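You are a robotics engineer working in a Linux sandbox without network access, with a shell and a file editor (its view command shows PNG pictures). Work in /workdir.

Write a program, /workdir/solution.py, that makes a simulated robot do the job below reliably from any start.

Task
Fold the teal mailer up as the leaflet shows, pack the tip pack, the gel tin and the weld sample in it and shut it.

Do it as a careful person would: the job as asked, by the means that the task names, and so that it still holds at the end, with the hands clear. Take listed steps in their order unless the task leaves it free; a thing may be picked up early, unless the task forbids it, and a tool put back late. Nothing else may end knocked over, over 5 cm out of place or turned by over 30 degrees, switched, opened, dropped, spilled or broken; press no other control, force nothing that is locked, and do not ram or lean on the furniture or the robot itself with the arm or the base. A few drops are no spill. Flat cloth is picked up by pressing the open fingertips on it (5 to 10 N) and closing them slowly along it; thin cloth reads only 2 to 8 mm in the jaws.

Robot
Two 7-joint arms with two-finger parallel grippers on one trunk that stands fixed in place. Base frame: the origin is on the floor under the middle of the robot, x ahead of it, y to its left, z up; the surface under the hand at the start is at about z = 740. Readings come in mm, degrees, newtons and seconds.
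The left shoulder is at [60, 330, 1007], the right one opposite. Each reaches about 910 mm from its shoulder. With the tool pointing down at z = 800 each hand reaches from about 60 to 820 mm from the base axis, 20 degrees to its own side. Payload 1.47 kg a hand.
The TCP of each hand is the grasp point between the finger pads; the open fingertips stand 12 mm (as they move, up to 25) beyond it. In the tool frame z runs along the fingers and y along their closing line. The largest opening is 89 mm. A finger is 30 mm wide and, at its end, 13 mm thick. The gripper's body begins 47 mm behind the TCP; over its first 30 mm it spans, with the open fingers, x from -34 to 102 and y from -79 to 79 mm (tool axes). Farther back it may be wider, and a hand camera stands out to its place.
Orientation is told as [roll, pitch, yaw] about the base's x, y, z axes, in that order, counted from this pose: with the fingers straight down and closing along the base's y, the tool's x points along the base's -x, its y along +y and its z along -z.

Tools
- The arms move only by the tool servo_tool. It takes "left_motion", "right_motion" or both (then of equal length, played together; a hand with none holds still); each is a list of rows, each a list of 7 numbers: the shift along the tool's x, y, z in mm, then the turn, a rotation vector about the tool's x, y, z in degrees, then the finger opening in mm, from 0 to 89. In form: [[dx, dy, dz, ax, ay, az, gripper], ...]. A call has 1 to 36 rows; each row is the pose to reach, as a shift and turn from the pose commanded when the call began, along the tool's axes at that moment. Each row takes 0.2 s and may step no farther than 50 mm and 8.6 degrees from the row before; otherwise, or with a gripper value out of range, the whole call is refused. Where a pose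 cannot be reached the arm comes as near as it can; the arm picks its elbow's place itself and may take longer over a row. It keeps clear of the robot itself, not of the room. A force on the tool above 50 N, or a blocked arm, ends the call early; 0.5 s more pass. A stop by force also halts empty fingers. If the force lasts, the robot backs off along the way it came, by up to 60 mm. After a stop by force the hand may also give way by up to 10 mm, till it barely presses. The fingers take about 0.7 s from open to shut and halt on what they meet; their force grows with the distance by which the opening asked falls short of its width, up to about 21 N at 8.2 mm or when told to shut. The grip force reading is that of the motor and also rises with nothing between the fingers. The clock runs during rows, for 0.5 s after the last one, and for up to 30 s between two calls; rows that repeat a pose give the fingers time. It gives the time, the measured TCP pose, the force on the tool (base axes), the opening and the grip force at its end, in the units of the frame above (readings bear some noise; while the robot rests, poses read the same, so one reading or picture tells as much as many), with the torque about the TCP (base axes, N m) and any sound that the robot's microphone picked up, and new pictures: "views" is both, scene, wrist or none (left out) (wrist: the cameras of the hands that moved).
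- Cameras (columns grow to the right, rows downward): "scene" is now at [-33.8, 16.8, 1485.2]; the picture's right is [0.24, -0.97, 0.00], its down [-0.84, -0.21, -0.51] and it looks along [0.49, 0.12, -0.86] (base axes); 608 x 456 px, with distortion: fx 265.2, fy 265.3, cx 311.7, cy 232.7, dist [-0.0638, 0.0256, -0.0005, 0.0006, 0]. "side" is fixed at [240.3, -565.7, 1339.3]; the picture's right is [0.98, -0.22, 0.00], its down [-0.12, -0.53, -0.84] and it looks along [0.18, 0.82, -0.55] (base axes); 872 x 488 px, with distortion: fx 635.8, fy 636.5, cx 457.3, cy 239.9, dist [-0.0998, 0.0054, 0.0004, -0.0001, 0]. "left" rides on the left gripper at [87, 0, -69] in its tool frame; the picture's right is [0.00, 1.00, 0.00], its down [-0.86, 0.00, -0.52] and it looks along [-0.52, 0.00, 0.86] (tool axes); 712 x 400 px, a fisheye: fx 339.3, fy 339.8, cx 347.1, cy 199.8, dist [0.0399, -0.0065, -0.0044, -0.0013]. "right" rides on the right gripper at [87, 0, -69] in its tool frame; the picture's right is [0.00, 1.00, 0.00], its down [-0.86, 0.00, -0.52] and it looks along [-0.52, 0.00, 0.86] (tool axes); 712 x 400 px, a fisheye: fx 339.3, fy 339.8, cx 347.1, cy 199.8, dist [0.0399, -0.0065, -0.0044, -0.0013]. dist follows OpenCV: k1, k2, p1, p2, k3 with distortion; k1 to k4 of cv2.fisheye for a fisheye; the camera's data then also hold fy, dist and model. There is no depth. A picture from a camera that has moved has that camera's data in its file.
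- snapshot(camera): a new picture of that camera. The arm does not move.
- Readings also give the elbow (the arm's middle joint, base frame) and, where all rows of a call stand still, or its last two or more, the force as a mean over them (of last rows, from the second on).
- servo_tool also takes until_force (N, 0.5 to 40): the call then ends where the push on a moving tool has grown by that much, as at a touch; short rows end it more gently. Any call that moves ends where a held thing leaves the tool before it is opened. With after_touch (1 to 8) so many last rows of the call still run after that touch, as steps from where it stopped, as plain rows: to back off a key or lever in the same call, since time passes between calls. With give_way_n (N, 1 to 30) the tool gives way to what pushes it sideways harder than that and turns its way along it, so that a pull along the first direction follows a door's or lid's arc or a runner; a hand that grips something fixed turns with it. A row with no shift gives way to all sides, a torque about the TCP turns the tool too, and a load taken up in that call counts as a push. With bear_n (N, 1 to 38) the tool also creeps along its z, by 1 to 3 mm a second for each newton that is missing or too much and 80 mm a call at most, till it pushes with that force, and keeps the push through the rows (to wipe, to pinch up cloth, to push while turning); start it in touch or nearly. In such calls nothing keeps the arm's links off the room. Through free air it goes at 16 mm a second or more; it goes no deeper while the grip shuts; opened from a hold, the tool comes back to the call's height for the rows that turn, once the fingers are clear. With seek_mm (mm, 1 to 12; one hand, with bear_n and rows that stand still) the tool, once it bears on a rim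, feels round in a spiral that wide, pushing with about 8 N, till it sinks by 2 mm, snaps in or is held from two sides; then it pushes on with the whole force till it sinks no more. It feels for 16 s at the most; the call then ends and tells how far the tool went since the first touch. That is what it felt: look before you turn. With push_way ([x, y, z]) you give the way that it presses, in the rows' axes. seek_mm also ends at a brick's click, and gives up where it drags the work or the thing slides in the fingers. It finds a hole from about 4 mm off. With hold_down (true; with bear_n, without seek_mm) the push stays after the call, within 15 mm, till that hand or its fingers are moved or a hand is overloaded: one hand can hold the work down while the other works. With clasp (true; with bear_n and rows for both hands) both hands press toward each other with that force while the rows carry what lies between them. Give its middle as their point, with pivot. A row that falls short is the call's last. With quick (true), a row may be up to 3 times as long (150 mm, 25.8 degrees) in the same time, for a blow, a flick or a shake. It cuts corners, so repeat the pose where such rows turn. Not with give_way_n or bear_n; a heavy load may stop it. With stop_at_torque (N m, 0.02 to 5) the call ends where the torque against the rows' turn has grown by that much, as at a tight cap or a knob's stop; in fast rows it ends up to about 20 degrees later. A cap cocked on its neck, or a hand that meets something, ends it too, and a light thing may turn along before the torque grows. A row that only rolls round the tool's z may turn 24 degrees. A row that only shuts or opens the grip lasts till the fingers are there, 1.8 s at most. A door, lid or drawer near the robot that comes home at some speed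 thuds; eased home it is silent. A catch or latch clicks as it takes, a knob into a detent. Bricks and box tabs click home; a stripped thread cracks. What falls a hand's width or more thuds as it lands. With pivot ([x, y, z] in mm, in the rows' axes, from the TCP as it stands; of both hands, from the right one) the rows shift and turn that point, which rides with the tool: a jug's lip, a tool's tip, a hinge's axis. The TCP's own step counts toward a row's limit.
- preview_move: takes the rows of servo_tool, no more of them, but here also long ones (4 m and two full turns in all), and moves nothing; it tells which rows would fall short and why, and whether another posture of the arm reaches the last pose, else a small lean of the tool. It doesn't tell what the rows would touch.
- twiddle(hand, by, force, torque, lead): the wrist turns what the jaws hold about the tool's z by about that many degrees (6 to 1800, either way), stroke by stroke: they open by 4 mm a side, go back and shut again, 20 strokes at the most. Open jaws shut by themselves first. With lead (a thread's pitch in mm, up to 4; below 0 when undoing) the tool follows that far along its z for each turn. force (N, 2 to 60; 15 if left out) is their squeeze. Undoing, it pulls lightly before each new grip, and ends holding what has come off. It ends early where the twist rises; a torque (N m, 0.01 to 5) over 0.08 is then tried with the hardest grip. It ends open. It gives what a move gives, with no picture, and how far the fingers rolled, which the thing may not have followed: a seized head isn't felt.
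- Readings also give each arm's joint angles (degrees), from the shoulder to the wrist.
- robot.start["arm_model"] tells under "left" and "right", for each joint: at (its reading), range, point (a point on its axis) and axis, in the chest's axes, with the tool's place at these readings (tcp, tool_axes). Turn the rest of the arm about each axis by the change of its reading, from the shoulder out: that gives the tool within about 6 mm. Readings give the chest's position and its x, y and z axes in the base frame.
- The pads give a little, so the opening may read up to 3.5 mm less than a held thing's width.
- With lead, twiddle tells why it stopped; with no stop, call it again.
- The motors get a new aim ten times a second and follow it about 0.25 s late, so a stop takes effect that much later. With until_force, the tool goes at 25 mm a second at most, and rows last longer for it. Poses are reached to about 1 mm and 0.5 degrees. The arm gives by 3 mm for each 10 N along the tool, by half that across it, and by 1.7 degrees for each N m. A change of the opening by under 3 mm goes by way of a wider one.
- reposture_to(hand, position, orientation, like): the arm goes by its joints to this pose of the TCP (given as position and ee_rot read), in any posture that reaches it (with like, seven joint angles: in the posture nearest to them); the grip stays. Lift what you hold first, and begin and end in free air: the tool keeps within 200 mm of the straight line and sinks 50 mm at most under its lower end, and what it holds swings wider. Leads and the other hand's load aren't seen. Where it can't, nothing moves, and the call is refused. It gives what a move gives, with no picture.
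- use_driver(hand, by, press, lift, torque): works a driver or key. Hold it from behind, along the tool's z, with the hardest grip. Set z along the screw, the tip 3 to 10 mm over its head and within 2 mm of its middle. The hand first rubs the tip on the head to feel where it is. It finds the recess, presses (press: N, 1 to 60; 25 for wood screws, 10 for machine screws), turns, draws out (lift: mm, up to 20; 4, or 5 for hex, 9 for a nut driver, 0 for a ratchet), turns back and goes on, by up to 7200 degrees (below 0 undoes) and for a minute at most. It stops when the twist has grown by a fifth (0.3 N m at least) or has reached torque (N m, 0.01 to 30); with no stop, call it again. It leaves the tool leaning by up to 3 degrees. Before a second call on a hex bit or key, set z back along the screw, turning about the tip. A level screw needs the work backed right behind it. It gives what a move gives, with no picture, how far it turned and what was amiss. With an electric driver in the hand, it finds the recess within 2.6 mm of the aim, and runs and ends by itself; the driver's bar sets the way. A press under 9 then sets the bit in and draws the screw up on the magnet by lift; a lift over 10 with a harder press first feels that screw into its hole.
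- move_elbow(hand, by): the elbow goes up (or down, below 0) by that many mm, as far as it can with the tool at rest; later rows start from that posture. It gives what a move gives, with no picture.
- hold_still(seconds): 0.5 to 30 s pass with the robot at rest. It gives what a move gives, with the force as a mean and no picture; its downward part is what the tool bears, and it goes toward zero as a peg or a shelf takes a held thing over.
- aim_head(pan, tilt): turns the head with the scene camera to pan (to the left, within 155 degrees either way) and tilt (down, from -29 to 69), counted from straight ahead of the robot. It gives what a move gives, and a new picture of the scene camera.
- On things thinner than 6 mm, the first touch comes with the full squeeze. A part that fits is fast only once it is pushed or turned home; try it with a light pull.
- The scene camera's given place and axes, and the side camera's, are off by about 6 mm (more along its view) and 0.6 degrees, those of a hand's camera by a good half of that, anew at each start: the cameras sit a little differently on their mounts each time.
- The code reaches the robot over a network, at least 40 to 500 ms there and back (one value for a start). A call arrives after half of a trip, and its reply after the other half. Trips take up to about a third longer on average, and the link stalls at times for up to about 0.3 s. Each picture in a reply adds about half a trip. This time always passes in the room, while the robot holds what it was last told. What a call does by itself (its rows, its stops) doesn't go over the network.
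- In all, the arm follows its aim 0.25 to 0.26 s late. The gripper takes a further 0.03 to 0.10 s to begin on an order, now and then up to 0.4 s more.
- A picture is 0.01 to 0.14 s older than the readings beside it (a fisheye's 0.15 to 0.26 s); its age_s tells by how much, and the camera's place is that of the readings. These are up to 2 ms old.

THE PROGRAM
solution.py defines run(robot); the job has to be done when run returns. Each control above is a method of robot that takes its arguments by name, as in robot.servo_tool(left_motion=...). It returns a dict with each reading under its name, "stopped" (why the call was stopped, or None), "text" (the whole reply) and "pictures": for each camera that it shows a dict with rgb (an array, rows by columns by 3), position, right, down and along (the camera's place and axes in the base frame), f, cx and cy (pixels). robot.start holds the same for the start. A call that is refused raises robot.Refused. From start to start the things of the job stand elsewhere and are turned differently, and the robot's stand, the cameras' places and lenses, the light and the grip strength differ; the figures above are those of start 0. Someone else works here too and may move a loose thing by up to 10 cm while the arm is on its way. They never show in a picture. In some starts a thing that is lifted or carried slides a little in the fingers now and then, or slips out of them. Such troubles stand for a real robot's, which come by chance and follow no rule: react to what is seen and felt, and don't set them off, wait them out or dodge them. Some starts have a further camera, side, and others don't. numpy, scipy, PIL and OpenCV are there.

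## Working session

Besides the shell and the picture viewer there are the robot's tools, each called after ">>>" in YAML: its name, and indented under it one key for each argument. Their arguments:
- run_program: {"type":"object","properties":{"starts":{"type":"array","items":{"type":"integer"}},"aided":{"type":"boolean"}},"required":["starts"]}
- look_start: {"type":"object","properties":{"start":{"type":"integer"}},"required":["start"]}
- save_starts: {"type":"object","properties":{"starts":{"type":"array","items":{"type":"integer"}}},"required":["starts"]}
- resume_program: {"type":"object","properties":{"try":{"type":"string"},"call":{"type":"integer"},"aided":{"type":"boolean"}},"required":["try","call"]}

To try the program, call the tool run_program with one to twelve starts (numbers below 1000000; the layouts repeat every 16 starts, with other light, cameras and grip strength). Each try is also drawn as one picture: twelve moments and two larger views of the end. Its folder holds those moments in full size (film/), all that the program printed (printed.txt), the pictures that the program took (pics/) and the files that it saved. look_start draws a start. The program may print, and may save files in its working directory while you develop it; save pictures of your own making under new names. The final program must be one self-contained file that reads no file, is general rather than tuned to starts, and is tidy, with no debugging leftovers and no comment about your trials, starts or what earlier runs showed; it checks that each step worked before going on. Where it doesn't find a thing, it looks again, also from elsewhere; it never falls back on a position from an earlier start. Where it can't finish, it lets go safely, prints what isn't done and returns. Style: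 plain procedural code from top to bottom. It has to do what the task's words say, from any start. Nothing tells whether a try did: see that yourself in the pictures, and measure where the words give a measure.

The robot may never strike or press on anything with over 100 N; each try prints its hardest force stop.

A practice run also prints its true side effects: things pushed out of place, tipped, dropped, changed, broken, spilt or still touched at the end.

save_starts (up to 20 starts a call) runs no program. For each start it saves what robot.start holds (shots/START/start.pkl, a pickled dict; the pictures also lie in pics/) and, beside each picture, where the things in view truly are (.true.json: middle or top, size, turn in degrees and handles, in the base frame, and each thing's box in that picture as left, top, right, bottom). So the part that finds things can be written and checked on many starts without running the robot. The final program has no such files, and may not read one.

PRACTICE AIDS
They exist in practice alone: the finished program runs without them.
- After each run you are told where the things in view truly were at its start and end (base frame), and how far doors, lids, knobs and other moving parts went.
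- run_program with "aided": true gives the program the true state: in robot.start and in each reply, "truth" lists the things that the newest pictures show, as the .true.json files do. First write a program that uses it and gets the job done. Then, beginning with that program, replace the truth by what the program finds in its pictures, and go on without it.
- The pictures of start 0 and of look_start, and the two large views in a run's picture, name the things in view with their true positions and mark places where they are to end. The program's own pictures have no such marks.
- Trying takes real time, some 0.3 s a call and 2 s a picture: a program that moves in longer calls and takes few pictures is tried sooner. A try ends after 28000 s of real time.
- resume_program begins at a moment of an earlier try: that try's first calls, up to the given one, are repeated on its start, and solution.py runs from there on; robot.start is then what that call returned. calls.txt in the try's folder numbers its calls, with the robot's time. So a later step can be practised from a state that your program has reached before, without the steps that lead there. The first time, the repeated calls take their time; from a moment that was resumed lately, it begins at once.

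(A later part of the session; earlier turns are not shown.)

```bash
cd /workdir && for r in 041 043; do grep -H "^in \|^lifted\|^released\|^scooped\|^grasped\|^half\|^up \|^opened\|^off" runs/${r}_start0/log.txt | sed -e "s/'//g; s/right /R /g; s/left /L /g; s/ wall//g; s/front/fr/g; s/back/bk/g; s/: /:/g; s/  */ /g; s/runs.\(...\)_start0.log.txt/\1/; s/oth \[[^]]*\]//" | cut -c1-150; done | head -48;  ./lg2 62 48 "checkpoint square" "raise_side" | grep "catch_edge" | tail -4; for s in 49 50 52 54 55 56 58; do ./lg2 62 $s "checkpoint square" | grep raise_side | head -1; done
```

```text
041:in L tip [-216.2 -10.3 0.8] F [-2.5 -0.3 2.5] q [-26 -2 3 159 13 26 145] sw0 
041:in L tip [-215.3 -10.1 0.6] F [-7.5 -0.5 0.4] q [-26 -2 3 159 13 26 146] sw0 
041:lifted l [-186 -10 39] F [-5. 0.8 1.9] g 41.0  {L inner:15, L top:15, L outer:2} [[362.0, 246.0, 742.0], -90.0, 0] 
041:lifted l [-161 -10 64] F [-2.2 -0.3 2.4] g 40.4  {L inner:40, L top:26, L outer:0} 
041:released l [-202 -10 15] F [-0.2 0.4 0.3] g 39.9  {L inner:18, L top:9} 
041:scooped l [-146 -11 47] F [-1.2 -0.1 -0.4] g 40.3  {L inner:36, L top:22, L outer:10} [[362.0, 246.0, 743.0], -90.0, 1] 
041:grasped l [-164 -10 40] F [ 1.7 -1. 0.8] g 2.6  
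041:half l [-139 -11 79] F [-2.1 0.8 -0.2] g 2.6  {L inner:17, R outer:2, L top:12, L outer:46} [[362.0, 246.0, 745.0], -90.0, 2] 
041:up l [-92 -10 93] F [-3.2 -1. 0.3] g 3.3  {L inner:-12, L top:6, L outer:90, L fr ear:91, L bk ear:91} [[362.0, 246.0, 744.0], -90.0, 2] 
041:opened l [-134 -10 81] F [-0.3 -0.8 0.1] g 15.7  {L inner:3, R outer:0, L top:12, L outer:55, L fr ear:86, L bk ear:86} [[362.0, 246.0, 742.0], -9
041:off l [-190 -11 131] F [-0.1 0.4 0.3] g 15.7  
043:off l [-89 -11 76] F [-0.2 0.2 -0.5] g 0.0  {L inner:104} [[361.0, 246.0, 742.0], -89.0, 0] 
043:in R tip [217.3 -10.1 1. ] F [ 3. -1.3 6.6] q [ -5 34 54 128 -44 34 -100] sw26 
043:in R tip [216. -9.8 0.7] F [4.5 0.1 6.9] q [ -5 34 54 128 -44 35 -100] sw27 
043:lifted r [187 -10 36] F [ 5.8 -0.4 1.5] g 41.7  {R inner:12, R top:12, R outer:3} [[362.0, 247.0, 741.0], -89.0, 0] 
043:lifted r [159 -9 63] F [3.7 0.1 3.4] g 40.8  {R inner:34, R top:32, R outer:0} [[362.0, 247.0, 742.0], -89.0, 0] 
043:released r [204 -10 16] F [-0.8 0.2 -0.3] g 40.0  {R inner:14, R top:12} [[363.0, 245.0, 741.0], -89.0, 0] 
043:scooped r [147 -9 46] F [ 1.6 -0.2 0.5] g 40.2  {R inner:30, R top:28, R outer:11} [[363.0, 246.0, 742.0], -89.0, 0] 
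043:grasped r [164 -10 41] F [-1. -0.3 -0.1] g 3.2  [[363.0, 245.0, 742.0], -89.0, 1] 
043:half r [140 -10 79] F [ 0.8 -0.4 -1.3] g 2.7  {R inner:14, R top:16, R outer:46} [[363.0, 245.0, 744.0], -89.0, 1] 
043:up r [ 93 -10 93] F [ 1.3 -1.1 -1. ] g 3.9  {R inner:-7, R top:6, R outer:88, R fr ear:89, R bk ear:89} [[363.0, 246.0, 743.0], -89.0, 1] 
043:opened r [135 -10 82] F [-0.2 0.5 -0.1] g 16.0  {R inner:4, L top:80, L inner:101, R top:15, R outer:53, R fr ear:87} [[362.0, 245.0, 742.0], -89.
043:off r [192 -9 131] F [0.2 0.3 1. ] g 16.0  
043:off r [89 -9 76] F [ 0.5 0.6 -0.7] g 0.0  {R inner:105} 
664 catch_edge<raise_side l [-204 -11 52] F [0 0 0] g 39.9 e0.9 
845 catch_edge<raise_side l [-203 -10 51] F [1 0 1] g 39.2 e1.0 
737 catch_edge<raise_side l [-202 -8 51] F [0 0 0] g 39.7 e2.2 
630 catch_edge<raise_side l [-200 -11 51] F [-1 -1 -1] g 39.5 e3.1 
751 catch_edge<raise_side l [-201 -9 54] F [0 1 0] g 40.4 e2.9 
958 catch_edge<raise_side l [-203 -11 53] F [0 0 1] g 39.6 e1.2 y:236 stops so far:1, the hardest at 50 N
634 catch_edge<raise_side l [-202 -10 52] F [0 0 0] g 40.0 e1.0 
706 catch_edge<raise_side l [-203 -12 55] F [0 0 0] g 40.2 e3.5 
```

```bash
cd /workdir && ./lg2 62 48 "checkpoint square" "raise_side l" | grep "catch_edge\|raise_side" | head -12; for s in 49 50 52 54 55 56 58; do ./lg2 62 $s "checkpoint square" | grep -B1 "^[0-9]* raise_side" | head -2; done
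```

```text
664 catch_edge<raise_side l [-204 -11 52] F [0 0 0] g 39.9 e0.9 
854 catch_edge<raise_side l [-196 -9 4] F [-7 1 0] g 41.4 e3.6 
859 raise_side<fold_side l [-161 -9 63] F [-2 2 4] g 40.5 e3.7 L top:15, L inner:53 
746 catch_edge<raise_side l [-196 -10 3] F [-7 0 1] g 41.1 e4.0 
751 raise_side<fold_side l [-161 -9 62] F [-5 -2 7] g 40.2 e4.5 L top:8, L inner:57 
638 catch_edge<raise_side l [-196 -9 3] F [-7 0 1] g 41.3 e3.7 
643 raise_side<fold_side l [-160 -9 63] F [-4 -1 4] g 40.2 e3.5 L top:12, L inner:55 
758 catch_edge<raise_side l [-196 -9 3] F [-7 1 0] g 42.2 e4.3 
763 raise_side<fold_side l [-161 -9 62] F [-4 -1 6] g 41.4 e4.6 L top:11, L inner:56 
967 catch_edge<raise_side l [-196 -10 5] F [-6 0 1] g 40.9 e3.2 stops so far:1, the hardest at 50 N
972 raise_side<fold_side l [-160 -8 64] F [-3 -1 2] g 40.2 e3.5 L top:27, L inner:39 stops so far:1, the hardest at 50 N
643 catch_edge<raise_side l [-196 -10 3] F [-6 -2 3] g 41.4 e4.0 
648 raise_side<fold_side l [-162 -10 62] F [-5 -2 7] g 41.1 e4.6 L top:12, L inner:54 
714 catch_edge<raise_side l [-196 -9 3] F [-5 -1 1] g 41.4 e2.2 
719 raise_side<fold_side l [-162 -9 64] F [-5 -2 4] g 41.4 e3.6 L top:31, L inner:33 
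```

```bash
cd /workdir && for s in 49 55 58; do ./lg2 62 $s "checkpoint square" | grep "^[0-9]* raise_side\|^[0-9]* lock_side\|bear<lock\|PRINT" | sed 's/<fold_side//; s/stops so far.*//; s/LIM.*//; s/L [fb][rk] ear:[0-9]*,* *//g' | head -21; done
```

```text
PRINT fold_side:something is under the holding hand
859 raise_side l [-161 -9 63] F [-2 2 4] g 40.5 e3.7 L top:15, L inner:53 
865 raise_side l [-203 -9 15] F [1 0 -1] g 39.7 e0.5 L top:2, L inner:26 
868 raise_side l [-148 -10 45] F [-3 -1 1] g 40.4 e0.9 L outer:9, L top:13, L inner:50 
869 raise_side l [-166 -9 39] F [-2 0 0] g 2.8 e1.0 L outer:10, L inner:47 
874 raise_side l [-94 -10 94] F [-7 0 2] g 3.2 e2.6 L outer:91, L top:3, L inner:-8 
879 raise_side l [-135 -9 81] F [1 1 -1] g 2.6 e0.6 L outer:57, L top:6, L inner:15 
880 raise_side l [-134 -10 81] F [-1 -1 0] g 16.0 e0.4 L top:5, L inner:10 
882 raise_side l [-189 -9 129] F [-1 0 0] g 16.0 e1.4 L inner:8 
886 lock_side l [-123 -10 72] F [0 1 0] g 49.6 e1.6 L outer:90 
890 lock_side l [-80 -9 54] F [-2 0 2] g 56.3 e2.2 L top:48, L inner:34 
894 lock_side l [-83 -9 29] F [0 0 1] g 31.2 e0.9 L top:78, L inner:73 
894 lock_side l [-83 -9 29] F [0 0 1] g 31.2 e0.9 
896 lock_side l [-92 -9 29] F [4 2 4] g 12.4 e1.3 L top:69, L inner:111 
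898 lock_side l [-91 -10 30] F [0 0 -1] g 9.2 e0.8 L top:63, L inner:116, y:255 
899 lock_side l [-91 -10 29] F [1 -3 7] g 9.2 e2.9 
900 lock_side l [-91 -9 27] F [3 -4 14] g 9.2 e5.4 
901 lock_side l [-91 -8 24] F [2 -4 14] g 9.2 e6.4 L top:66, L inner:114 
903 lock_side l [-90 -8 24] F [0 -1 1] g 24.8 e6.3 L top:65, L inner:102 
905 lock_side l [-92 -10 76] F [0 0 0] g 0.0 e2.4 L outer:52, L top:42, L inner:66, x:388 
906 lock_side l [-92 -10 64] F [0 0 0] g 0.0 e2.1 L top:44, L inner:72 
972 raise_side l [-160 -8 64] F [-3 -1 2] g 40.2 e3.5 L top:27, L inner:39 
978 raise_side l [-202 -9 15] F [0 -1 -1] g 39.7 e1.6 L top:10, L inner:17, x:434 
981 raise_side l [-148 -9 46] F [-4 1 1] g 40.2 e0.9 L outer:8, L top:26, L inner:36 
984 raise_side l [-165 -9 39] F [3 -1 0] g 2.8 e1.3 L inner:34 
988 raise_side l [-94 -9 94] F [-5 -1 1] g 3.5 e2.4 L outer:90, L top:6, L inner:-11 
993 raise_side l [-134 -8 82] F [0 0 0] g 3.5 e1.8 L outer:55, L top:16, L inner:7 
994 raise_side l [-134 -8 81] F [0 1 1] g 16.0 e1.9 L top:14, L inner:3 
996 raise_side l [-190 -9 132] F [0 0 1] g 16.0 e1.7 
1001 lock_side l [-125 -9 72] F [-1 0 0] g 50.1 e1.5 L outer:87 
1005 lock_side l [-81 -8 54] F [-2 0 3] g 56.0 e2.3 L outer:90, L top:64, L inner:19 
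1008 lock_side l [-83 -8 30] F [-2 1 5] g 31.2 e2.6 fr:87, L top:68, L inner:85 
1011 lock_side l [-92 -8 30] F [0 -2 5] g 11.8 e2.4 L top:64, L inner:115 
1013 lock_side l [-90 -9 30] F [2 0 -1] g 9.0 e1.2 L top:60, L inner:120 
1014 lock_side l [-90 -9 30] F [2 -2 8] g 9.0 e4.2 
1015 lock_side l [-90 -9 30] F [2 -7 18] g 9.0 e8.1 
1017 lock_side l [-90 -9 30] F [0 1 0] g 25.4 e8.7 L outer:89, L top:58, L inner:105 
1019 lock_side l [-90 -9 74] F [0 0 0] g 0.0 e1.6 L outer:52, L top:37, L inner:70 
1020 lock_side l [-90 -9 63] F [1 0 0] g 0.0 e1.1 L top:40, L inner:78 
1022 bear<lock_side l [-90 -8 62] F [1 -2 5] g 0.0 e3.4 
1022 bear<lock_side l [-90 -8 62] F [1 -3 11] g 0.0 e4.9 
1025 lock_side l [-99 -8 143] F [0 1 0] g 60.5 e2.4 L top:37, L inner:70 
719 raise_side l [-162 -9 64] F [-5 -2 4] g 41.4 e3.6 L top:31, L inner:33 
724 raise_side l [-201 -10 15] F [0 0 -1] g 40.3 e2.0 L top:12, L inner:13 
727 raise_side l [-147 -11 47] F [-1 1 0] g 40.9 e1.6 L outer:11, L top:29, L inner:30 
729 raise_side l [-164 -12 39] F [2 0 0] g 3.2 e2.7 L outer:9, L top:30 
734 raise_side l [-93 -10 94] F [-5 -4 1] g 3.2 e1.7 L outer:90, L top:6, L inner:-12, R outer:1 
738 raise_side l [-133 -10 81] F [1 0 0] g 3.2 e1.4 L outer:56, L top:17, L inner:5 
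740 raise_side l [-134 -10 81] F [1 0 0] g 16.0 e0.8 L top:16, L inner:3, R outer:0 
741 raise_side l [-190 -10 130] F [0 0 1] g 16.0 e1.1 fr:85 
746 lock_side l [-124 -10 72] F [0 0 0] g 49.6 e0.7 L outer:86, L top:17 
750 lock_side l [-81 -9 54] F [-1 0 2] g 56.5 e2.0 L outer:90, L top:62, L inner:18 
753 lock_side l [-81 -9 29] F [-1 -1 1] g 31.7 e1.5 fr:84, L top:65, L inner:85 
755 lock_side l [-91 -8 30] F [-1 0 2] g 11.8 e2.5 L top:63, L inner:116 
757 lock_side l [-90 -9 31] F [-3 0 0] g 9.2 e1.4 L top:60, L inner:119 
758 lock_side l [-90 -9 30] F [1 -4 9] g 9.2 e3.9 
759 lock_side l [-90 -9 30] F [2 -6 18] g 9.2 e7.7 
761 lock_side l [-90 -9 30] F [2 0 0] g 25.7 e7.8 L outer:89, L top:57, L inner:106 
762 lock_side l [-90 -9 75] F [1 0 1] g 0.0 e0.8 L outer:52, L top:36, L inner:69 
764 lock_side l [-90 -8 63] F [-1 0 1] g 0.0 e1.7 L outer:51, L top:39, L inner:78 
765 bear<lock_side l [-90 -9 63] F [1 -3 7] g 0.0 e3.3 
766 bear<lock_side l [-90 -8 63] F [-1 -3 11] g 0.0 e4.4 
767 lock_side l [-99 -10 143] F [0 0 0] g 60.4 e1.3 L top:36, L inner:68 
```

```bash
cd /workdir; ls; ls runs | tail -20; wc -l src/*.py dev/*.py; cat src/a_model.py src/c_arms.py
```

```text
__pycache__
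dev
ed.py
fake.py
keep
kin.py
lay.py
lg
lg2
mk
mk.sh
off.py
pics
rs
runs
shots
solution.py
src
start0
t1.py
t2.py
t3.py
t4.py
tmp
tools.py
v.png
v1.py
v2.py
vv.py
055_start38
055_start39
056_start32
056_start34
056_start35
057_start34
058_start34
059_start34
060_start34
061_start32
061_start34
061_start35
062_start48
062_start49
062_start50
062_start52
062_start54
062_start55
062_start56
062_start58
   129 src/a_model.py
   129 src/b_vision.py
   250 src/c_arms.py
   118 src/d_survey.py
   339 src/e_fold.py
   186 src/f_pack.py
    57 src/g_run.py
    15 dev/aid.py
    20 dev/e1.py
    24 dev/e10.py
    30 dev/e11.py
     7 dev/e12.py
     5 dev/e13.py
    14 dev/e14.py
    20 dev/e15.py
    41 dev/e16.py
    23 dev/e2.py
    26 dev/e3.py
    18 dev/e4.py
    21 dev/e5.py
    23 dev/e6.py
    24 dev/e7.py
    12 dev/e8.py
    17 dev/e9.py
     8 dev/g.py
   307 dev/lib.py
     1 dev/m.py
    73 dev/p.py
   189 dev/s1.py
    86 dev/s2.py
    19 dev/t.py
    11 dev/x1.py
    22 dev/x2.py
  2264 total
"""Fold the teal mailer, pack the three samples into it and shut it.

Lengths are in mm and angles in degrees. The mailer's frame stands on the bench under the middle
of the base panel: u runs to its right, v from the front wall toward the lid, z up.
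"""
import re
from collections import namedtuple

import cv2
import numpy as np
from scipy.optimize import least_squares
from scipy.spatial.transform import Rotation

UP = np.array([0., 0., 1.])
FRONT = np.array([0., -1., 0.])
HANDS = ('left', 'right')
SIDE = {'left': -1, 'right': 1}
OTHER = {'left': 'right', 'right': 'left'}
CARD = 2.7

# What the program knows at the moment: the last reply, the commanded pose of each hand
# (TCP, axes, opening), the mailer's pose and fold angles, and the cameras' mount errors.
now = {}


class Failed(Exception):
    """A step that cannot be finished."""


def require(good, trouble):
    if not good:
        raise Failed(trouble)


# ---------------------------------------------------------------- geometry

def turn(axis, angle):
    x, y, z = np.asarray(axis, float) / np.linalg.norm(axis)
    cross = np.array([[0, -z, y], [z, 0, -x], [-y, x, 0]])
    return np.eye(3) + np.sin(np.radians(angle)) * cross + (1 - np.cos(np.radians(angle))) * cross @ cross


def wrap(angle):
    return (angle + 180) % 360 - 180


def bearing(vector):
    return np.degrees(np.arctan2(vector[1], vector[0]))


def polar(hinge, flat, angle, radius):
    """The point at this radius from a hinge, raised by the angle from the direction `flat`."""
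    a = np.radians(angle)
    return np.asarray(hinge, float) + radius * (np.cos(a) * np.asarray(flat, float) + np.sin(a) * UP)


def mirrored(half):
    return half + [(-u, v) for u, v in half[::-1] if u]


def blank_panels():
    """name: (parent, direction away from the hinge, hinge's distance, outline), parents first.

    The base has a hinge too: the lid's weight can tip it up about the back crease.
    """
    panels = {
        'base': (None, (0, -1, 0), -51.5, mirrored([(93.2, -51.5), (93.2, 51.5)])),
        'front wall': ('base', (0, -1, 0), 51.5,
                       mirrored([(90, -51.5), (90, -109.5), (10, -109.5), (7, -102.5), (0, -99.5)])),
        'back wall': ('base', (0, 1, 0), 51.5, mirrored([(90, 51.5), (90, 109.4)])),
        'lid': ('back wall', (0, 1, 0), 109.4, mirrored([(82, 109.4), (82, 209)])),
        'tuck flap': ('lid', (0, 1, 0), 209, mirrored([(78, 209), (78, 242), (73, 255), (60, 260)]))}
    ear = np.array([(90, 55), (138, 55), (138, 92), (112, 106), (90, 107)])
    for side, s in SIDE.items():
        for name, parent, hinge, outline in (
                ('front ear', 'front wall', 90, ear * [1, -1]),
                ('back ear', 'back wall', 90, ear),
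                ('outer wall', 'base', 93.2, [(93.2, -52), (151, -52), (151, 52), (93.2, 52)]),
                ('wall top', f'{side} outer wall', 151, [(151, -50), (158, -50), (158, 50), (151, 50)]),
                ('inner wall', f'{side} wall top', 158, [(158, -48.5), (215, -45.5), (215, 45.5), (158, 48.5)]),
                ('lid wing', 'lid', 82, [(82, 110), (100, 117), (113, 129), (131.5, 153), (131.5, 185), (82, 202)])):
            panels[f'{side} {name}'] = (parent, (s, 0, 0), hinge, np.array(outline) * [s, 1])
    return panels


PANELS = blank_panels()


def edge_samples(spacing=5.):
    """Points along all panels' edges in the flat blank: panel number, place, outward direction."""
    owner, places, outward = [], [], []
    for number, (_, _, _, outline) in enumerate(PANELS.values()):
        corners = np.column_stack([outline, np.zeros(len(outline))])
        sense = np.sign(cv2.contourArea(np.float32(outline), True))
        for a, b in zip(corners, np.roll(corners, -1, 0)):
            length = np.linalg.norm(b - a)
            for t in np.arange(spacing / 2, length - 1, spacing):
                owner.append(number)
                places.append(a + (b - a) * t / length)
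                outward.append(sense * np.cross(b - a, UP) / length)
    return np.array(owner), np.array(places), np.array(outward)


EDGE_OWNER, EDGE_PLACE, EDGE_OUT = edge_samples()


def panel_frames(state):
    """For each panel, the axes and origin that take it from the flat blank to the base frame."""
    frames = {None: (turn(UP, state['yaw']), np.array([state['x'], state['y'], now['bench'] + CARD / 2]))}
    for name, (parent, away, hinge, _) in PANELS.items():
        axes, origin = frames[parent]
        fold, pivot = turn((away[1], -away[0], 0), state[name]), np.array(away) * hinge
        frames[name] = (axes @ fold, origin + axes @ (pivot - fold @ pivot))
    return [np.array(part[1:]) for part in zip(*frames.values())]


def on_panel(name, u, v):
    """Where a place of the flat blank now is, in the mailer's frame."""
    axes, origin = (part[list(PANELS).index(name)] for part in panel_frames(now['mailer']))
    return to_box(origin + axes @ [u, v, 0])


def folded_edges(state):
    """The edge samples in the base frame: places, outward directions and their panels' normals."""
    axes, origins = (part[EDGE_OWNER] for part in panel_frames(state))
    return (np.einsum('nij,nj->ni', axes, EDGE_PLACE) + origins,
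            np.einsum('nij,nj->ni', axes, EDGE_OUT), axes[:, :, 2])


# ---------------------------------------------------------------- arms

Pose = namedtuple('Pose', 'tcp axes opening')
FINGERS_DOWN = np.diag([-1., 1., -1.])


def note(reply):
    now['reply'] = reply
    now['clicks'] += len(re.findall('heard.*click', reply['text']))
    return reply


def wait(seconds):
    note(now['robot'].hold_still(seconds=seconds))


def measured(hand):
    turned = Rotation.from_euler('xyz', now['reply'][hand + '_ee_rot'], degrees=True).as_matrix()
    return Pose(np.array(now['reply'][hand + '_position']), turned @ FINGERS_DOWN, now[hand].opening)


def force_on(hand):
    """The force on the tool in the mailer's axes."""
    return box_axes().T @ now['reply'][hand + '_contact_force']


def gap(hand):
    return now['reply'][hand + '_grip_width']


def turn_between(a, b):
    return Rotation.from_matrix(a.axes.T @ b.axes).as_rotvec(degrees=True)


def play(ways, step=40., spin=8., **options):
    """Take the hands through their lists of poses together, in rows of at most step mm and spin degrees."""
    rows = {hand: [now[hand]] for hand in ways}
    for goals in zip(*ways.values()):
        legs = [(rows[hand][-1], goal) for hand, goal in zip(ways, goals)]
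        count = max(max(np.linalg.norm(b.tcp - a.tcp) / step, np.linalg.norm(turn_between(a, b)) / spin) for a, b in legs)
        count = max(1, int(np.ceil(count - 1e-6)))
        for hand, (a, b) in zip(ways, legs):
            for t in np.arange(1, count + 1) / count:
                turned = Rotation.from_rotvec(t * turn_between(a, b), degrees=True).as_matrix()
                rows[hand].append(Pose(a.tcp + t * (b.tcp - a.tcp), a.axes @ turned, a.opening + t * (b.opening - a.opening)))
    for first in range(1, len(rows[hand]), 36):
        parts = {hand: rows[hand][first:first + 36] for hand in ways}
        motions = {hand + '_motion': [[*(now[hand].axes.T @ (row.tcp - now[hand].tcp)).tolist(),
                                       *turn_between(now[hand], row).tolist(), float(np.clip(row.opening, 0, 89))]
                                      for row in part] for hand, part in parts.items()}
        reply = note(now['robot'].servo_tool(**motions, **options))
        stop, short = reply['stopped'], 'out of reach' in reply['text']
        for hand, part in parts.items():
            now[hand] = part[-1]
            if stop or short:
                now[hand] = measured(hand)
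                miss = np.linalg.norm(now[hand].tcp - part[-1].tcp) + np.linalg.norm(turn_between(now[hand], part[-1]))
                require(stop or miss < 12, f'the {hand} hand cannot reach its place')
        if stop and 'held thing' in stop:
            row = int(re.search(r'row (\d+)', stop).group(1))
            return play({hand: rows[hand][min(first + row, len(rows[hand]) - 1):] for hand in ways}, 48, 8.4, **options)
        if stop:
            require('as much as was asked' in stop, stop)
            return True
    return False


def move(hand, *poses, **options):
    """Move one hand through the poses; tells whether an `until_force` touch ended the move."""
    return play({hand: poses}, **options)


def grip(hand, *openings):
    move(hand, *(now[hand]._replace(opening=opening) for opening in openings))


def shifted(pose, shift, opening=None):
    """The pose moved along the mailer's axes."""
    return Pose(pose.tcp + box_axes() @ shift, pose.axes, pose.opening if opening is None else opening)


def nudge(hand, *shifts, **options):
    return move(hand, *(shifted(now[hand], shift) for shift in shifts), **options)


def settle(hand):
    """Take out what the arm misses of its commanded place."""
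    goal = now[hand].tcp
    for _ in range(3):
        miss = goal - measured(hand).tcp
        if np.linalg.norm(miss) < 0.6:
            break
        move(hand, now[hand]._replace(tcp=now[hand].tcp + miss))


def bear(hand, force, tolerance=2.):
    """Lower or raise the hand till it presses down with this force."""
    stiffness = 3.5
    for _ in range(5):
        before = force_on(hand)[2]
        if abs(force - before) < tolerance:
            break
        sink = np.clip((force - before) / stiffness, -5, 4)
        nudge(hand, (0, 0, -sink))
        if min(before, force_on(hand)[2]) > 2 and abs(sink) > 0.8:
            stiffness = np.clip((force_on(hand)[2] - before) / sink, 1.2, 6)


def shoulder(hand):
    return np.array([60., -330. * SIDE[hand], 1007.])


def upright(heading):
    """Fingers down, with the camera's side toward this bearing."""
    return turn(UP, heading + 180) @ FINGERS_DOWN


def tilt_to(fingers):
    """The shortest turn from straight down to this direction."""
    axis = np.cross(-UP, fingers) + [1e-12, 0, 0]
    return turn(axis, np.degrees(np.arctan2(np.linalg.norm(axis), -fingers[2])))


def headings(hand, pose):
    """Bearings of the wrist from the shoulder and of the camera's side, at most half a turn apart."""
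    arm = bearing(pose.tcp - 247 * pose.axes[:, 2] - shoulder(hand))
    return arm, arm + wrap(bearing(tilt_to(pose.axes[:, 2]).T @ pose.axes[:, 0]) - arm)


def raised(pose, height):
    return pose._replace(tcp=np.maximum(pose.tcp, [-np.inf, -np.inf, now['bench'] + height]))


def travel(hand, goal, over=0.):
    """Go up to a height over the bench, across and down, turning the way that the wrist allows."""
    a, b = raised(now[hand], over), raised(goal, over)
    first, last = headings(hand, a)[1], headings(hand, b)[1]
    way = []
    for t in np.linspace(0, 1, int(abs(last - first) // 45) + 2)[1:-1]:
        axes = tilt_to((1 - t) * a.axes[:, 2] + t * b.axes[:, 2]) @ upright(first + t * (last - first))
        way.append(Pose(a.tcp + t * (b.tcp - a.tcp), axes, a.opening + t * (b.opening - a.opening)))
    move(hand, a, *way, b, goal)


def arm_at(hand, joints):
    """The TCP, the tool's axes and the joints' places at these joint angles."""
    start = now['robot'].start
    model, axes, origin, places = now['arms'][hand], np.transpose(start['chest axes']), np.array(start['chest position']), []
    for axis, point, reading, angle in zip(model['axis'], model['point'], model['at'], joints):
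        places.append(origin + axes @ point)
        axes = axes @ turn(axis, angle - reading)
        origin = places[-1] - axes @ point
    return origin + axes @ model['tcp'], axes @ np.transpose(model['tool_axes']), places


def joints_for(hand, pose, elbow):
    """Joint angles that reach the pose with the elbow up and swung outward by `elbow` degrees.

    The shoulder can take each posture in two ways; the right arm gets the one that lets it stretch out.
    """
    def misfit(joints):
        tcp, axes, places = arm_at(hand, joints)
        reach, upper_arm = places[5] - places[0], places[3] - places[0]
        side = np.cross(UP, reach)
        swing = np.degrees(np.arctan2(upper_arm @ side, upper_arm @ np.cross(reach, side) / np.linalg.norm(reach)))
        return np.r_[tcp - pose.tcp, 3 * turn_between(pose, Pose(tcp, axes, 0)), 0.1 * (swing + SIDE[hand] * elbow)]

    arm, camera = headings(hand, pose)
    low, high = np.transpose(now['arms'][hand]['range'])
    guess = np.clip([SIDE[hand] * arm, 15, 0, 120, 0, 45, SIDE[hand] * (arm - camera)], low + 3, high - 3)
    joints = least_squares(misfit, guess, bounds=(low + 2, high - 2), max_nfev=40).x
    twin = np.r_[wrap(joints[0] + 180), -joints[1], wrap(joints[2] + 180), joints[3:]]
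    if hand == 'right':
        return joints if joints[1] > 0 else twin
    return min(joints, twin, key=lambda option: max(abs(option[0]), abs(option[2])))


def hover(hand, goal, over=290., elbow=None):
    """Rise, swing the arm into a good posture above the goal and come down to it."""
    elbow = {'left': 5, 'right': 25}[hand] if elbow is None else elbow
    start, above = raised(now[hand], over), raised(goal, over)
    move(hand, start, start._replace(opening=goal.opening))
    try:
        note(now['robot'].reposture_to(
            hand=hand, position=above.tcp.tolist(), like=joints_for(hand, above, elbow).tolist(),
            orientation=Rotation.from_matrix(above.axes @ FINGERS_DOWN).as_euler('xyz', degrees=True).tolist()))
        now[hand] = measured(hand)
        require(not now['reply']['stopped'], now['reply']['stopped'])
    except now['robot'].Refused:
        pass
    travel(hand, goal, over)


def park(*hands):
    """Put the hands high up at their own sides, with their cameras looking across the bench."""
    for hand in hands:
        place = np.array([400., 130. - 330. * SIDE[hand], now['bench'] + 340])
        if np.linalg.norm(now[hand].tcp - place) > 5:
            hover(hand, Pose(place, upright(-90 * SIDE[hand]), 89), elbow=20)


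# ---------------------------------------------------------------- poses in the mailer's frame

def box_axes():
    return turn(UP, now['mailer']['yaw'])


def to_base(point):
    return np.array([now['mailer']['x'], now['mailer']['y'], now['bench']]) + box_axes() @ point


def to_box(point):
    return box_axes().T @ (point - to_base((0, 0, 0)))


def leaning(toward_u, toward_v, camera):
    """Tool axes with the wrist leaning by these angles and the camera on the given side."""
    z = -np.array([np.tan(np.radians(toward_u)), np.tan(np.radians(toward_v)), 1])
    z /= np.linalg.norm(z)
    y = np.cross(z, camera)
    y /= np.linalg.norm(y)
    return box_axes() @ np.column_stack([np.cross(y, z), y, z])


def tip_reach(opening):
    """How far the fingertips stand beyond the TCP."""
    return np.sqrt(55 ** 2 - (opening / 2 - 8.1) ** 2) - 29.7


def tips_at(point, axes, opening=0., offset=(0, 0, 0)):
    """The pose that puts the middle of the fingertips, or a place offset from it in tool axes, at the point."""
    return Pose(to_base(point) - axes @ np.add(offset, [0, 0, tip_reach(opening)]), axes, opening)


def pad_at(point, axes, opening, side, along=0.):
    """The pose that puts the pad's end of the finger on the given side at the point."""
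    return tips_at(point, axes, opening, (along, np.sign(axes[:, 1] @ box_axes() @ side) * opening / 2, 0))


def push_at(point, axes, way):
    """The pose in which the shut fingertips, pushing along `way`, touch a panel whose middle plane is at the point."""
    x, y, _ = abs(axes.T @ box_axes() @ way)
    return tips_at(point - np.multiply(way, 15 * x + 7 * y + CARD / 2), axes)


def face(hinge, flat, angle, radius):
    """A point on the outer face of a panel that is folded up by the angle."""
    return polar(polar(hinge, flat, angle, radius), flat, angle - 90, CARD / 2)
```

```bash
cd /workdir; cat src/e_fold.py
```

```text
# ---------------------------------------------------------------- holding the mailer

def outward(hand):
    return np.array([SIDE[hand], 0., 0.])


def facing(hand):
    """A camera side toward the front that the hand's wrist can take."""
    return (-0.36, -1, 0) if hand == 'left' else FRONT


def stands(fold, least, most=180):
    require(least <= now['mailer'][fold] <= most, f"the {fold} stands at {now['mailer'][fold]:.0f} degrees")


def press_on(hand, u, v, axes, opening=0., force=22.):
    """Hold the card down with the fingertips."""
    low = min((axes @ [x, y, 0])[2] for x in (-13, 13) for y in (-opening / 2 - 6, opening / 2 + 6))
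    touch = tips_at((u, v, CARD - low), axes, opening)
    move(hand, shifted(touch, 100 * UP), shifted(touch, 70 * UP))
    require(not move(hand, shifted(touch, 6 * UP), step=5, until_force=6), 'something is under the holding hand')
    move(hand, shifted(touch, -3 * UP), step=3)
    bear(hand, force, 3)
    now['mailer']['base'] = 0


def flap_holder(hand, u=132):
    """Where and how the hand holds its own side flap down."""
    return u * SIDE[hand], -5, leaning(18 * SIDE[hand], 9, (SIDE[hand], 0.5, 0)), 50


def base_holder(hand):
    """Where and how the hand holds the base down between the walls."""
    return 54 * SIDE[hand], -10, leaning(12 * SIDE[hand], 0, facing(hand)), 0


def hover_to_hold(hand, u, v, axes, opening, height=150, **options):
    hover(hand, tips_at((u, v, height), axes, opening), **options)


def lift_off(hand, height=150):
    opening = now[hand].opening + 8 * (now[hand].opening > 0)
    move(hand, now[hand]._replace(opening=opening), shifted(now[hand], height * UP, opening))


def wall_pinch(hand, lean, height, opening):
    return tips_at((89.7 * SIDE[hand], -29, height), leaning(0, lean, FRONT), opening)


def pinch_wall(hand, lean):
    """Hold the box by its finished side wall."""
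    move(hand, wall_pinch(hand, lean, 85, 30))
    require(not move(hand, wall_pinch(hand, lean, 35, 30), step=5, until_force=6), 'a finger met the side wall')
    move(hand, wall_pinch(hand, lean, 35, 15), wall_pinch(hand, lean, 35, 0))
    grip(hand, 0)
    require(6 < gap(hand) < 15, f'the {hand} wall is not in the fingers')
    bear(hand, 5)


def leave_wall(hand):
    grip(hand, 15, 30, 30)
    nudge(hand, 45 * UP, (100 * SIDE[hand], -20, 100))


def catch_edge(hand, edge, away, axes, opening, force):
    """Set the outer finger on the bench beside a free edge and press its pad on that edge.

    Returns the place that the pad is commanded to.
    """
    move(hand, pad_at(edge + 8 * away + 50 * UP, axes, opening, away))
    require(not move(hand, pad_at(edge + 8 * away + 4 * UP, axes, opening, away), step=5, until_force=6),
            'something lies beside the edge')
    settle(hand)
    nudge(hand, -4 * UP, step=2)
    bear(hand, 3, 1.2)
    for inward in (8, 3, 2, 2, 2, 2, 2, 2):
        nudge(hand, -inward * away, step=2)
        if force_on(hand) @ away > force:
            break
    return to_box(now[hand].tcp - pad_at((0, 0, 0), axes, opening, away).tcp + to_base((0, 0, 0)))


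# ---------------------------------------------------------------- front wall, back wall and ears

def set_crease(hand):
    """Keep a wall pressed far over for a while, which lessens its spring-back."""
    for _ in range(2):
        bear(hand, 14, 1.5)
        wait(3)


def raise_front():
    """Tip the base up about the back crease to get hold of the front wall, then lay it down at the work place."""
    camera, back_hinge = (-1, 0, 0), np.array([45, 51.5, 0])
    axes, holder = leaning(0, -6, camera), (45, 80, leaning(-30, 15, -FRONT), 0)
    hover('right', pad_at((45, -118, 130), axes, 50, FRONT))
    hover_to_hold('left', *holder, elbow=35)
    look()
    if now['mailer']['front wall'] > 35:
        return
    press_on('left', *holder, 20)
    if now['mailer']['back wall'] < 7:
        pad = catch_edge('right', back_hinge + 161 * FRONT, FRONT, axes, 50, 7)
        radius = (pad - back_hinge) @ FRONT
        move('right', *(pad_at(polar(pad - radius * FRONT, FRONT, angle, radius), axes, 50, FRONT) for angle in range(2, 51, 2)))
        nudge('right', (0, -30, 10))

    axes, back_hinge = leaning(0, 0, camera), back_hinge + [0, 1.5, 0]
    move('right', *(pad_at((45, -119, z), axes, 89, FRONT) for z in (120, 18)))
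    move('right', *(pad_at(polar(back_hinge, FRONT, angle, 158) - 22 * UP, axes, 89, FRONT) for angle in range(15, 55, 3)))
    crease = polar(back_hinge, FRONT, 48, 103)
    move('right', tips_at(crease + [0, -1, 12], axes, 60), *(tips_at(crease + 6 * UP, axes, g) for g in (20, 0, 0, 0)), step=8)
    require(1.2 < gap('right') < 7, 'the front wall is not in the fingers')
    nudge('left', 120 * UP, (-80, 0, 160))
    now['mailer'].update({'front wall': 44, 'back wall': 19}, **now['work place'])
    move('right', *(tips_at((45, -66, z), leaning(0, 0, camera)) for z in (25, 5)), step=8, spin=2)
    grip('right', 15, 50, 50)
    nudge('right', (0, -10, 70), (0, -20, 130))
    look('base', 'front wall', 'back wall')
    stands('front wall', 30)


def fold_front():
    """Push the front wall far past upright, so that it springs back to upright."""
    hinge, holder = (60, -51.5, CARD / 2), (-54, 33, leaning(0, 20, -FRONT), 40)

    def push(angle):
        axes = leaning(0, np.interp(angle, [60, 120], [0, -10]), (-1, 0, 0))
        return tips_at(face(hinge, FRONT, angle, 46) + np.interp(angle, [40, 90], [18, 9]) * FRONT, axes)

    hover_to_hold('left', *holder, elbow=35)
    hover('right', shifted(push(45), (0, -15, 95)))
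    look('base', 'front wall', 'back wall')
    press_on('left', *holder)
    look('front wall')
    first = now['mailer']['front wall'] - 3
    move('right', *(shifted(push(first), (0, -18, z)) for z in (50, -4)))
    move('right', *(push(angle) for angle in np.linspace(first, 156, 12)))
    set_crease('right')
    move('right', *(push(angle) for angle in range(150, 59, -10)))
    nudge('right', (0, -15, 100))
    lift_off('left')
    now['mailer']['front wall'] = 84
    look('base', 'front wall', 'back wall')
    stands('front wall', 74)


def fold_back():
    """Raise the lid with the back wall, then slide down and push the wall far past upright."""
    hinge, flat = (30, 51.5, CARD / 2), -FRONT

    def push(place, angle):
        axes = leaning(-10, np.interp(angle, [30, 90], [0, 25]), (-1, 0, 0))
        return tips_at(np.maximum(place + 9 * flat, [-np.inf, -np.inf, 4]), axes)

    def under_edge(angle):
        return push(polar(hinge, flat, angle, 205) - UP * (25 * np.sin(np.radians(angle)) + max(0, 60 - angle) / 4), angle)

    def on_face(*places):
        return [push(face(hinge, flat, angle, radius), angle + 30 * (radius < 100)) for angle, radius in places]

    hover_to_hold('right', *flap_holder('right', 183))
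    hover('left', raised(shifted(under_edge(20), 20 * flat), 280))
    look('base', 'back wall')
    press_on('right', *flap_holder('right', 183))
    look('back wall', 'lid')
    first = min(now['mailer']['back wall'], 60)
    move('left', raised(shifted(under_edge(first), 20 * flat), 200), shifted(under_edge(first), 20 * flat))
    move('left', *(under_edge(angle) for angle in np.linspace(first, 65, 10)))
    move('left', *on_face(*((angle, np.interp(angle, [70, 100], [178, 160])) for angle in range(70, 131, 5))))
    move('left', *on_face((120, 160), (110, 160), (105, 160)))
    move('left', *on_face((103, 85)), step=20)
    move('left', *on_face(*((angle, 85) for angle in range(105, 141, 5)), (141, 70), (143, 55), (148, 50), (150, 50)))
    set_crease('left')
    move('left', *on_face((140, 50), (130, 50), *((angle, 55) for angle in range(120, 79, -10)), (70, 65)))
    nudge('left', (0, 40, 200))
    lift_off('right')
    now['mailer']['back wall'] = 86
    look('back wall', 'lid')
    stands('back wall', 76)


def push_ear(hand, end, first, last, height, axes_at):
    """Sweep an ear inward about its upright crease. `end` is -1 at the front and 1 at the back."""
    s = SIDE[hand]

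    def push(angle):
        cos, sin = np.cos(np.radians(angle)), np.sin(np.radians(angle))
        radius = np.interp(angle, [40, 85, 95, 125], [42, 31, 31, 40])
        return push_at((s * (90 + radius * cos), end * (52.5 - radius * sin), height), axes_at(angle), (-s * sin, -end * cos, 0))

    travel(hand, shifted(push(first), (20 * s, 0, 30)), 100)
    move(hand, *(push(angle) for angle in np.linspace(first, last, int(last - first) // 10 + 1)))
    wait(2)
    move(hand, *(push(angle) for angle in np.linspace(last, min(last, 95), 6)))
    nudge(hand, (25 * s, 0, 0), (60 * s, -10, 60), (60 * s, -10, 100))


def fold_ears(hand):
    """Turn both ears of the hand's side inward while the other hand holds the base."""
    s, mailer = SIDE[hand], now['mailer']
    back, front = f'{hand} back ear', f'{hand} front ear'
    under_wing, behind = leaning(38 * s, 0, outward(hand)), leaning(25 * s, -21, facing(hand))
    hover_to_hold(OTHER[hand], *base_holder(OTHER[hand]), 170)
    hover(hand, tips_at((165 * s, 70, 100), under_wing))
    look(back, front)
    press_on(OTHER[hand], *base_holder(OTHER[hand]))
    if now['mailer'][back] < 25:
        push_ear(hand, 1, -30, 80, 22, lambda angle: under_wing)
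        now['mailer'][back] = 42
    hover(hand, tips_at((170 * s, 0, 120), behind), elbow=35 if hand == 'right' else 0)
    look(back)
    if now['mailer'][back] < 76:
        push_ear(hand, 1, min(now['mailer'][back] - 25, 30), 148, 18, lambda angle: behind)
    if now['mailer'][front] < 76:
        push_ear(hand, -1, min(now['mailer'][front] - 22, 30), 148, 16,
                 lambda angle: leaning(s * np.interp(angle, [20, 90], [30, 15]), 0, facing(hand)))
    lift_off(OTHER[hand], 170)
    now['mailer'].update({back: 85, front: 85})
    look(back, front, 'front wall', 'back wall')
    stands(back, 72)
    stands(front, 72)


def square_walls():
    """Push the front and back walls upright again, so that the ears lie low for the side walls."""
    front, back = leaning(-15, 0, facing('left')), leaning(-10, 0, facing('left'))
    hover_to_hold('right', *flap_holder('right', 183))
    hover('left', push_at((-60, -75, 130), front, -FRONT))
    look()
    press_on('right', *flap_holder('right', 183))
    move('left', push_at((-60, -75, 90), front, -FRONT), push_at((-60, -72, 42), front, -FRONT))
    move('left', push_at((-60, -47, 42), front, -FRONT), step=8)
    wait(2)
    move('left', push_at((-60, -70, 42), front, -FRONT), step=8)
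    behind = on_panel('lid', 0, 260)[1] + 30
    move('left', shifted(now['left'], 100 * UP),
         *(push_at((-40, v, z), back, FRONT) for v, z in ((-60, 250), (behind, 250), (behind, 195))))
    move('left', push_at((-40, 33, 195), back, FRONT), step=15)
    wait(2)
    move('left', push_at((-40, 95, 195), back, FRONT), step=15)
    move('left', push_at((-40, 95, 260), back, FRONT), push_at((-170, 0, 260), back, FRONT))
    lift_off('right')
    look('front wall', 'back wall', 'lid')
    stands('front wall', 77)
    stands('back wall', 80)


# ---------------------------------------------------------------- side walls

def outer_pad(hand, u, z, lean, opening):
    return pad_at((u * SIDE[hand], -10, z), leaning(lean * SIDE[hand], 0, FRONT), opening, outward(hand))


def inner_pad(hand, u, z, lean, opening):
    return pad_at((u * SIDE[hand], -10, z), leaning(lean * SIDE[hand], 0, FRONT), opening, -outward(hand))


def raise_side(hand):
    """Curl the side flap's end off the bench, get hold of it and stand the outer wall up."""
    away = outward(hand)

    def on_arc(hinge, angle, radius):
        u, _, z = polar(hinge, (1, 0, 0), angle, radius)
        return u, z

    pad = catch_edge(hand, 215 * away + [0, -10, 0], away, leaning(6 * SIDE[hand], 0, FRONT), 40, 4.5)
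    hinge, radius = (153.2, 0, pad[2]), abs(pad[0]) - 153.2
    move(hand, *(outer_pad(hand, *on_arc(hinge, angle, radius), 6 + angle / 6, 40) for angle in range(3, 67, 3)))
    wait(2)
    move(hand, *(outer_pad(hand, *on_arc(hinge, angle, radius + slack), lean, 40)
                 for angle, slack, lean in ((62, 8, 17), (45, 14, 18), (25, 14, 20))), outer_pad(hand, 222, 8, 20, 40), step=10)
    move(hand, *(outer_pad(hand, u, z, 20, 40) for u, z in ((203, 8), (192, 20), (182, 31), (172, 37), (166, 39))), step=8)
    move(hand, *(outer_pad(hand, 166, 39, 20, opening) for opening in (30, 20, 10, 0, 0, 0)))
    require(1.2 < gap(hand) < 7, f'the {hand} flap is not in the fingers')

    def holding(angle):
        lean = np.interp(angle, [10, 90], [20, 5])
        return outer_pad(hand, *on_arc(polar((94.6, 0, CARD / 2), (1, 0, 0), angle, 58), 90 - lean, 33), lean, 0)

    move(hand, *(holding(angle) for angle in range(10, 96, 5)))
    wait(2)
    move(hand, *(holding(angle) for angle in range(90, 54, -5)))
    grip(hand, 16, 16)
    nudge(hand, 13 * away + 50 * UP, 55 * away + 50 * UP)
    now['mailer'].update({f'{hand} outer wall': 54, f'{hand} wall top': 13, f'{hand} inner wall': 3})


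def lock_side(hand):
    """Bend the inner wall over the ears and press it down till its tab clicks."""
    axes = leaning(0, 0, FRONT)
    move(hand, *(inner_pad(hand, *place) for place in (
        (190, 125, 15, 10), (185, 76, 15, 10), (150, 74, 20, 30), (125, 78, 20, 40), (101, 80, 20, 50))), step=15)
    move(hand, *(inner_pad(hand, u, z, 20, 55) for u, z in ((85, 77), (75, 70), (68, 62), (55, 62))), step=4)
    move(hand, *(outer_pad(hand, *place) for place in (
        (97, 45, 20, 47), (97, 39, 12, 43), (97, 35, 3, 38), (98, 30, -7, 31))), step=5, spin=3)
    move(hand, *(outer_pad(hand, 96.5, 29, -8, opening) for opening in (25, 19, 13, 7, 7)))
    move(hand, *[tips_at((90 * SIDE[hand], -10, 30), axes, 4)] * 2, spin=3)
    require(6 < gap(hand) < 16, f'the {hand} wall is not doubled in the fingers')
    for _ in range(3):
        if force_on(hand)[2] < 18:
            nudge(hand, -4 * UP, step=2)
    grip(hand, 25, 25)
    move(hand, tips_at((90 * SIDE[hand], -10, 75), axes, 25), *[outer_pad(hand, 90, 75, 6, 0)] * 3)
    move(hand, outer_pad(hand, 90, 63, 6, 0), step=5)
    bear(hand, 12)
    move(hand, outer_pad(hand, 90, 90, 6, 0), outer_pad(hand, 130, 140, 6, 60))
    now['mailer'].update({f'{hand} outer wall': 90, f'{hand} wall top': 80, f'{hand} inner wall': 100})


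def fold_side(hand):
    """Fold one side wall. The other hand holds its own flap, or its wall once that is done."""
    other, folds = OTHER[hand], [f'{hand} {name}' for name in ('outer wall', 'wall top', 'inner wall')]
    by_wall = now['mailer'][f'{other} outer wall'] > 80
    if by_wall:
        hover(other, wall_pinch(other, 0, 130, 30))
    else:
        hover_to_hold(other, *flap_holder(other))
    hover(hand, outer_pad(hand, 210, 140, 6, 40))
    look()
    if by_wall:
        pinch_wall(other, 0)
    else:
        press_on(other, *flap_holder(other))
    look()
    if now['mailer'][folds[0]] < 35:
        raise_side(hand)
        look(*folds)
        stands(folds[0], 35)
    clicks = now['clicks']
    lock_side(hand)
    if by_wall:
        leave_wall(other)
    else:
        lift_off(other)
    look(*folds)
    require(now['clicks'] > clicks, f'the tab of the {hand} wall did not click')
```

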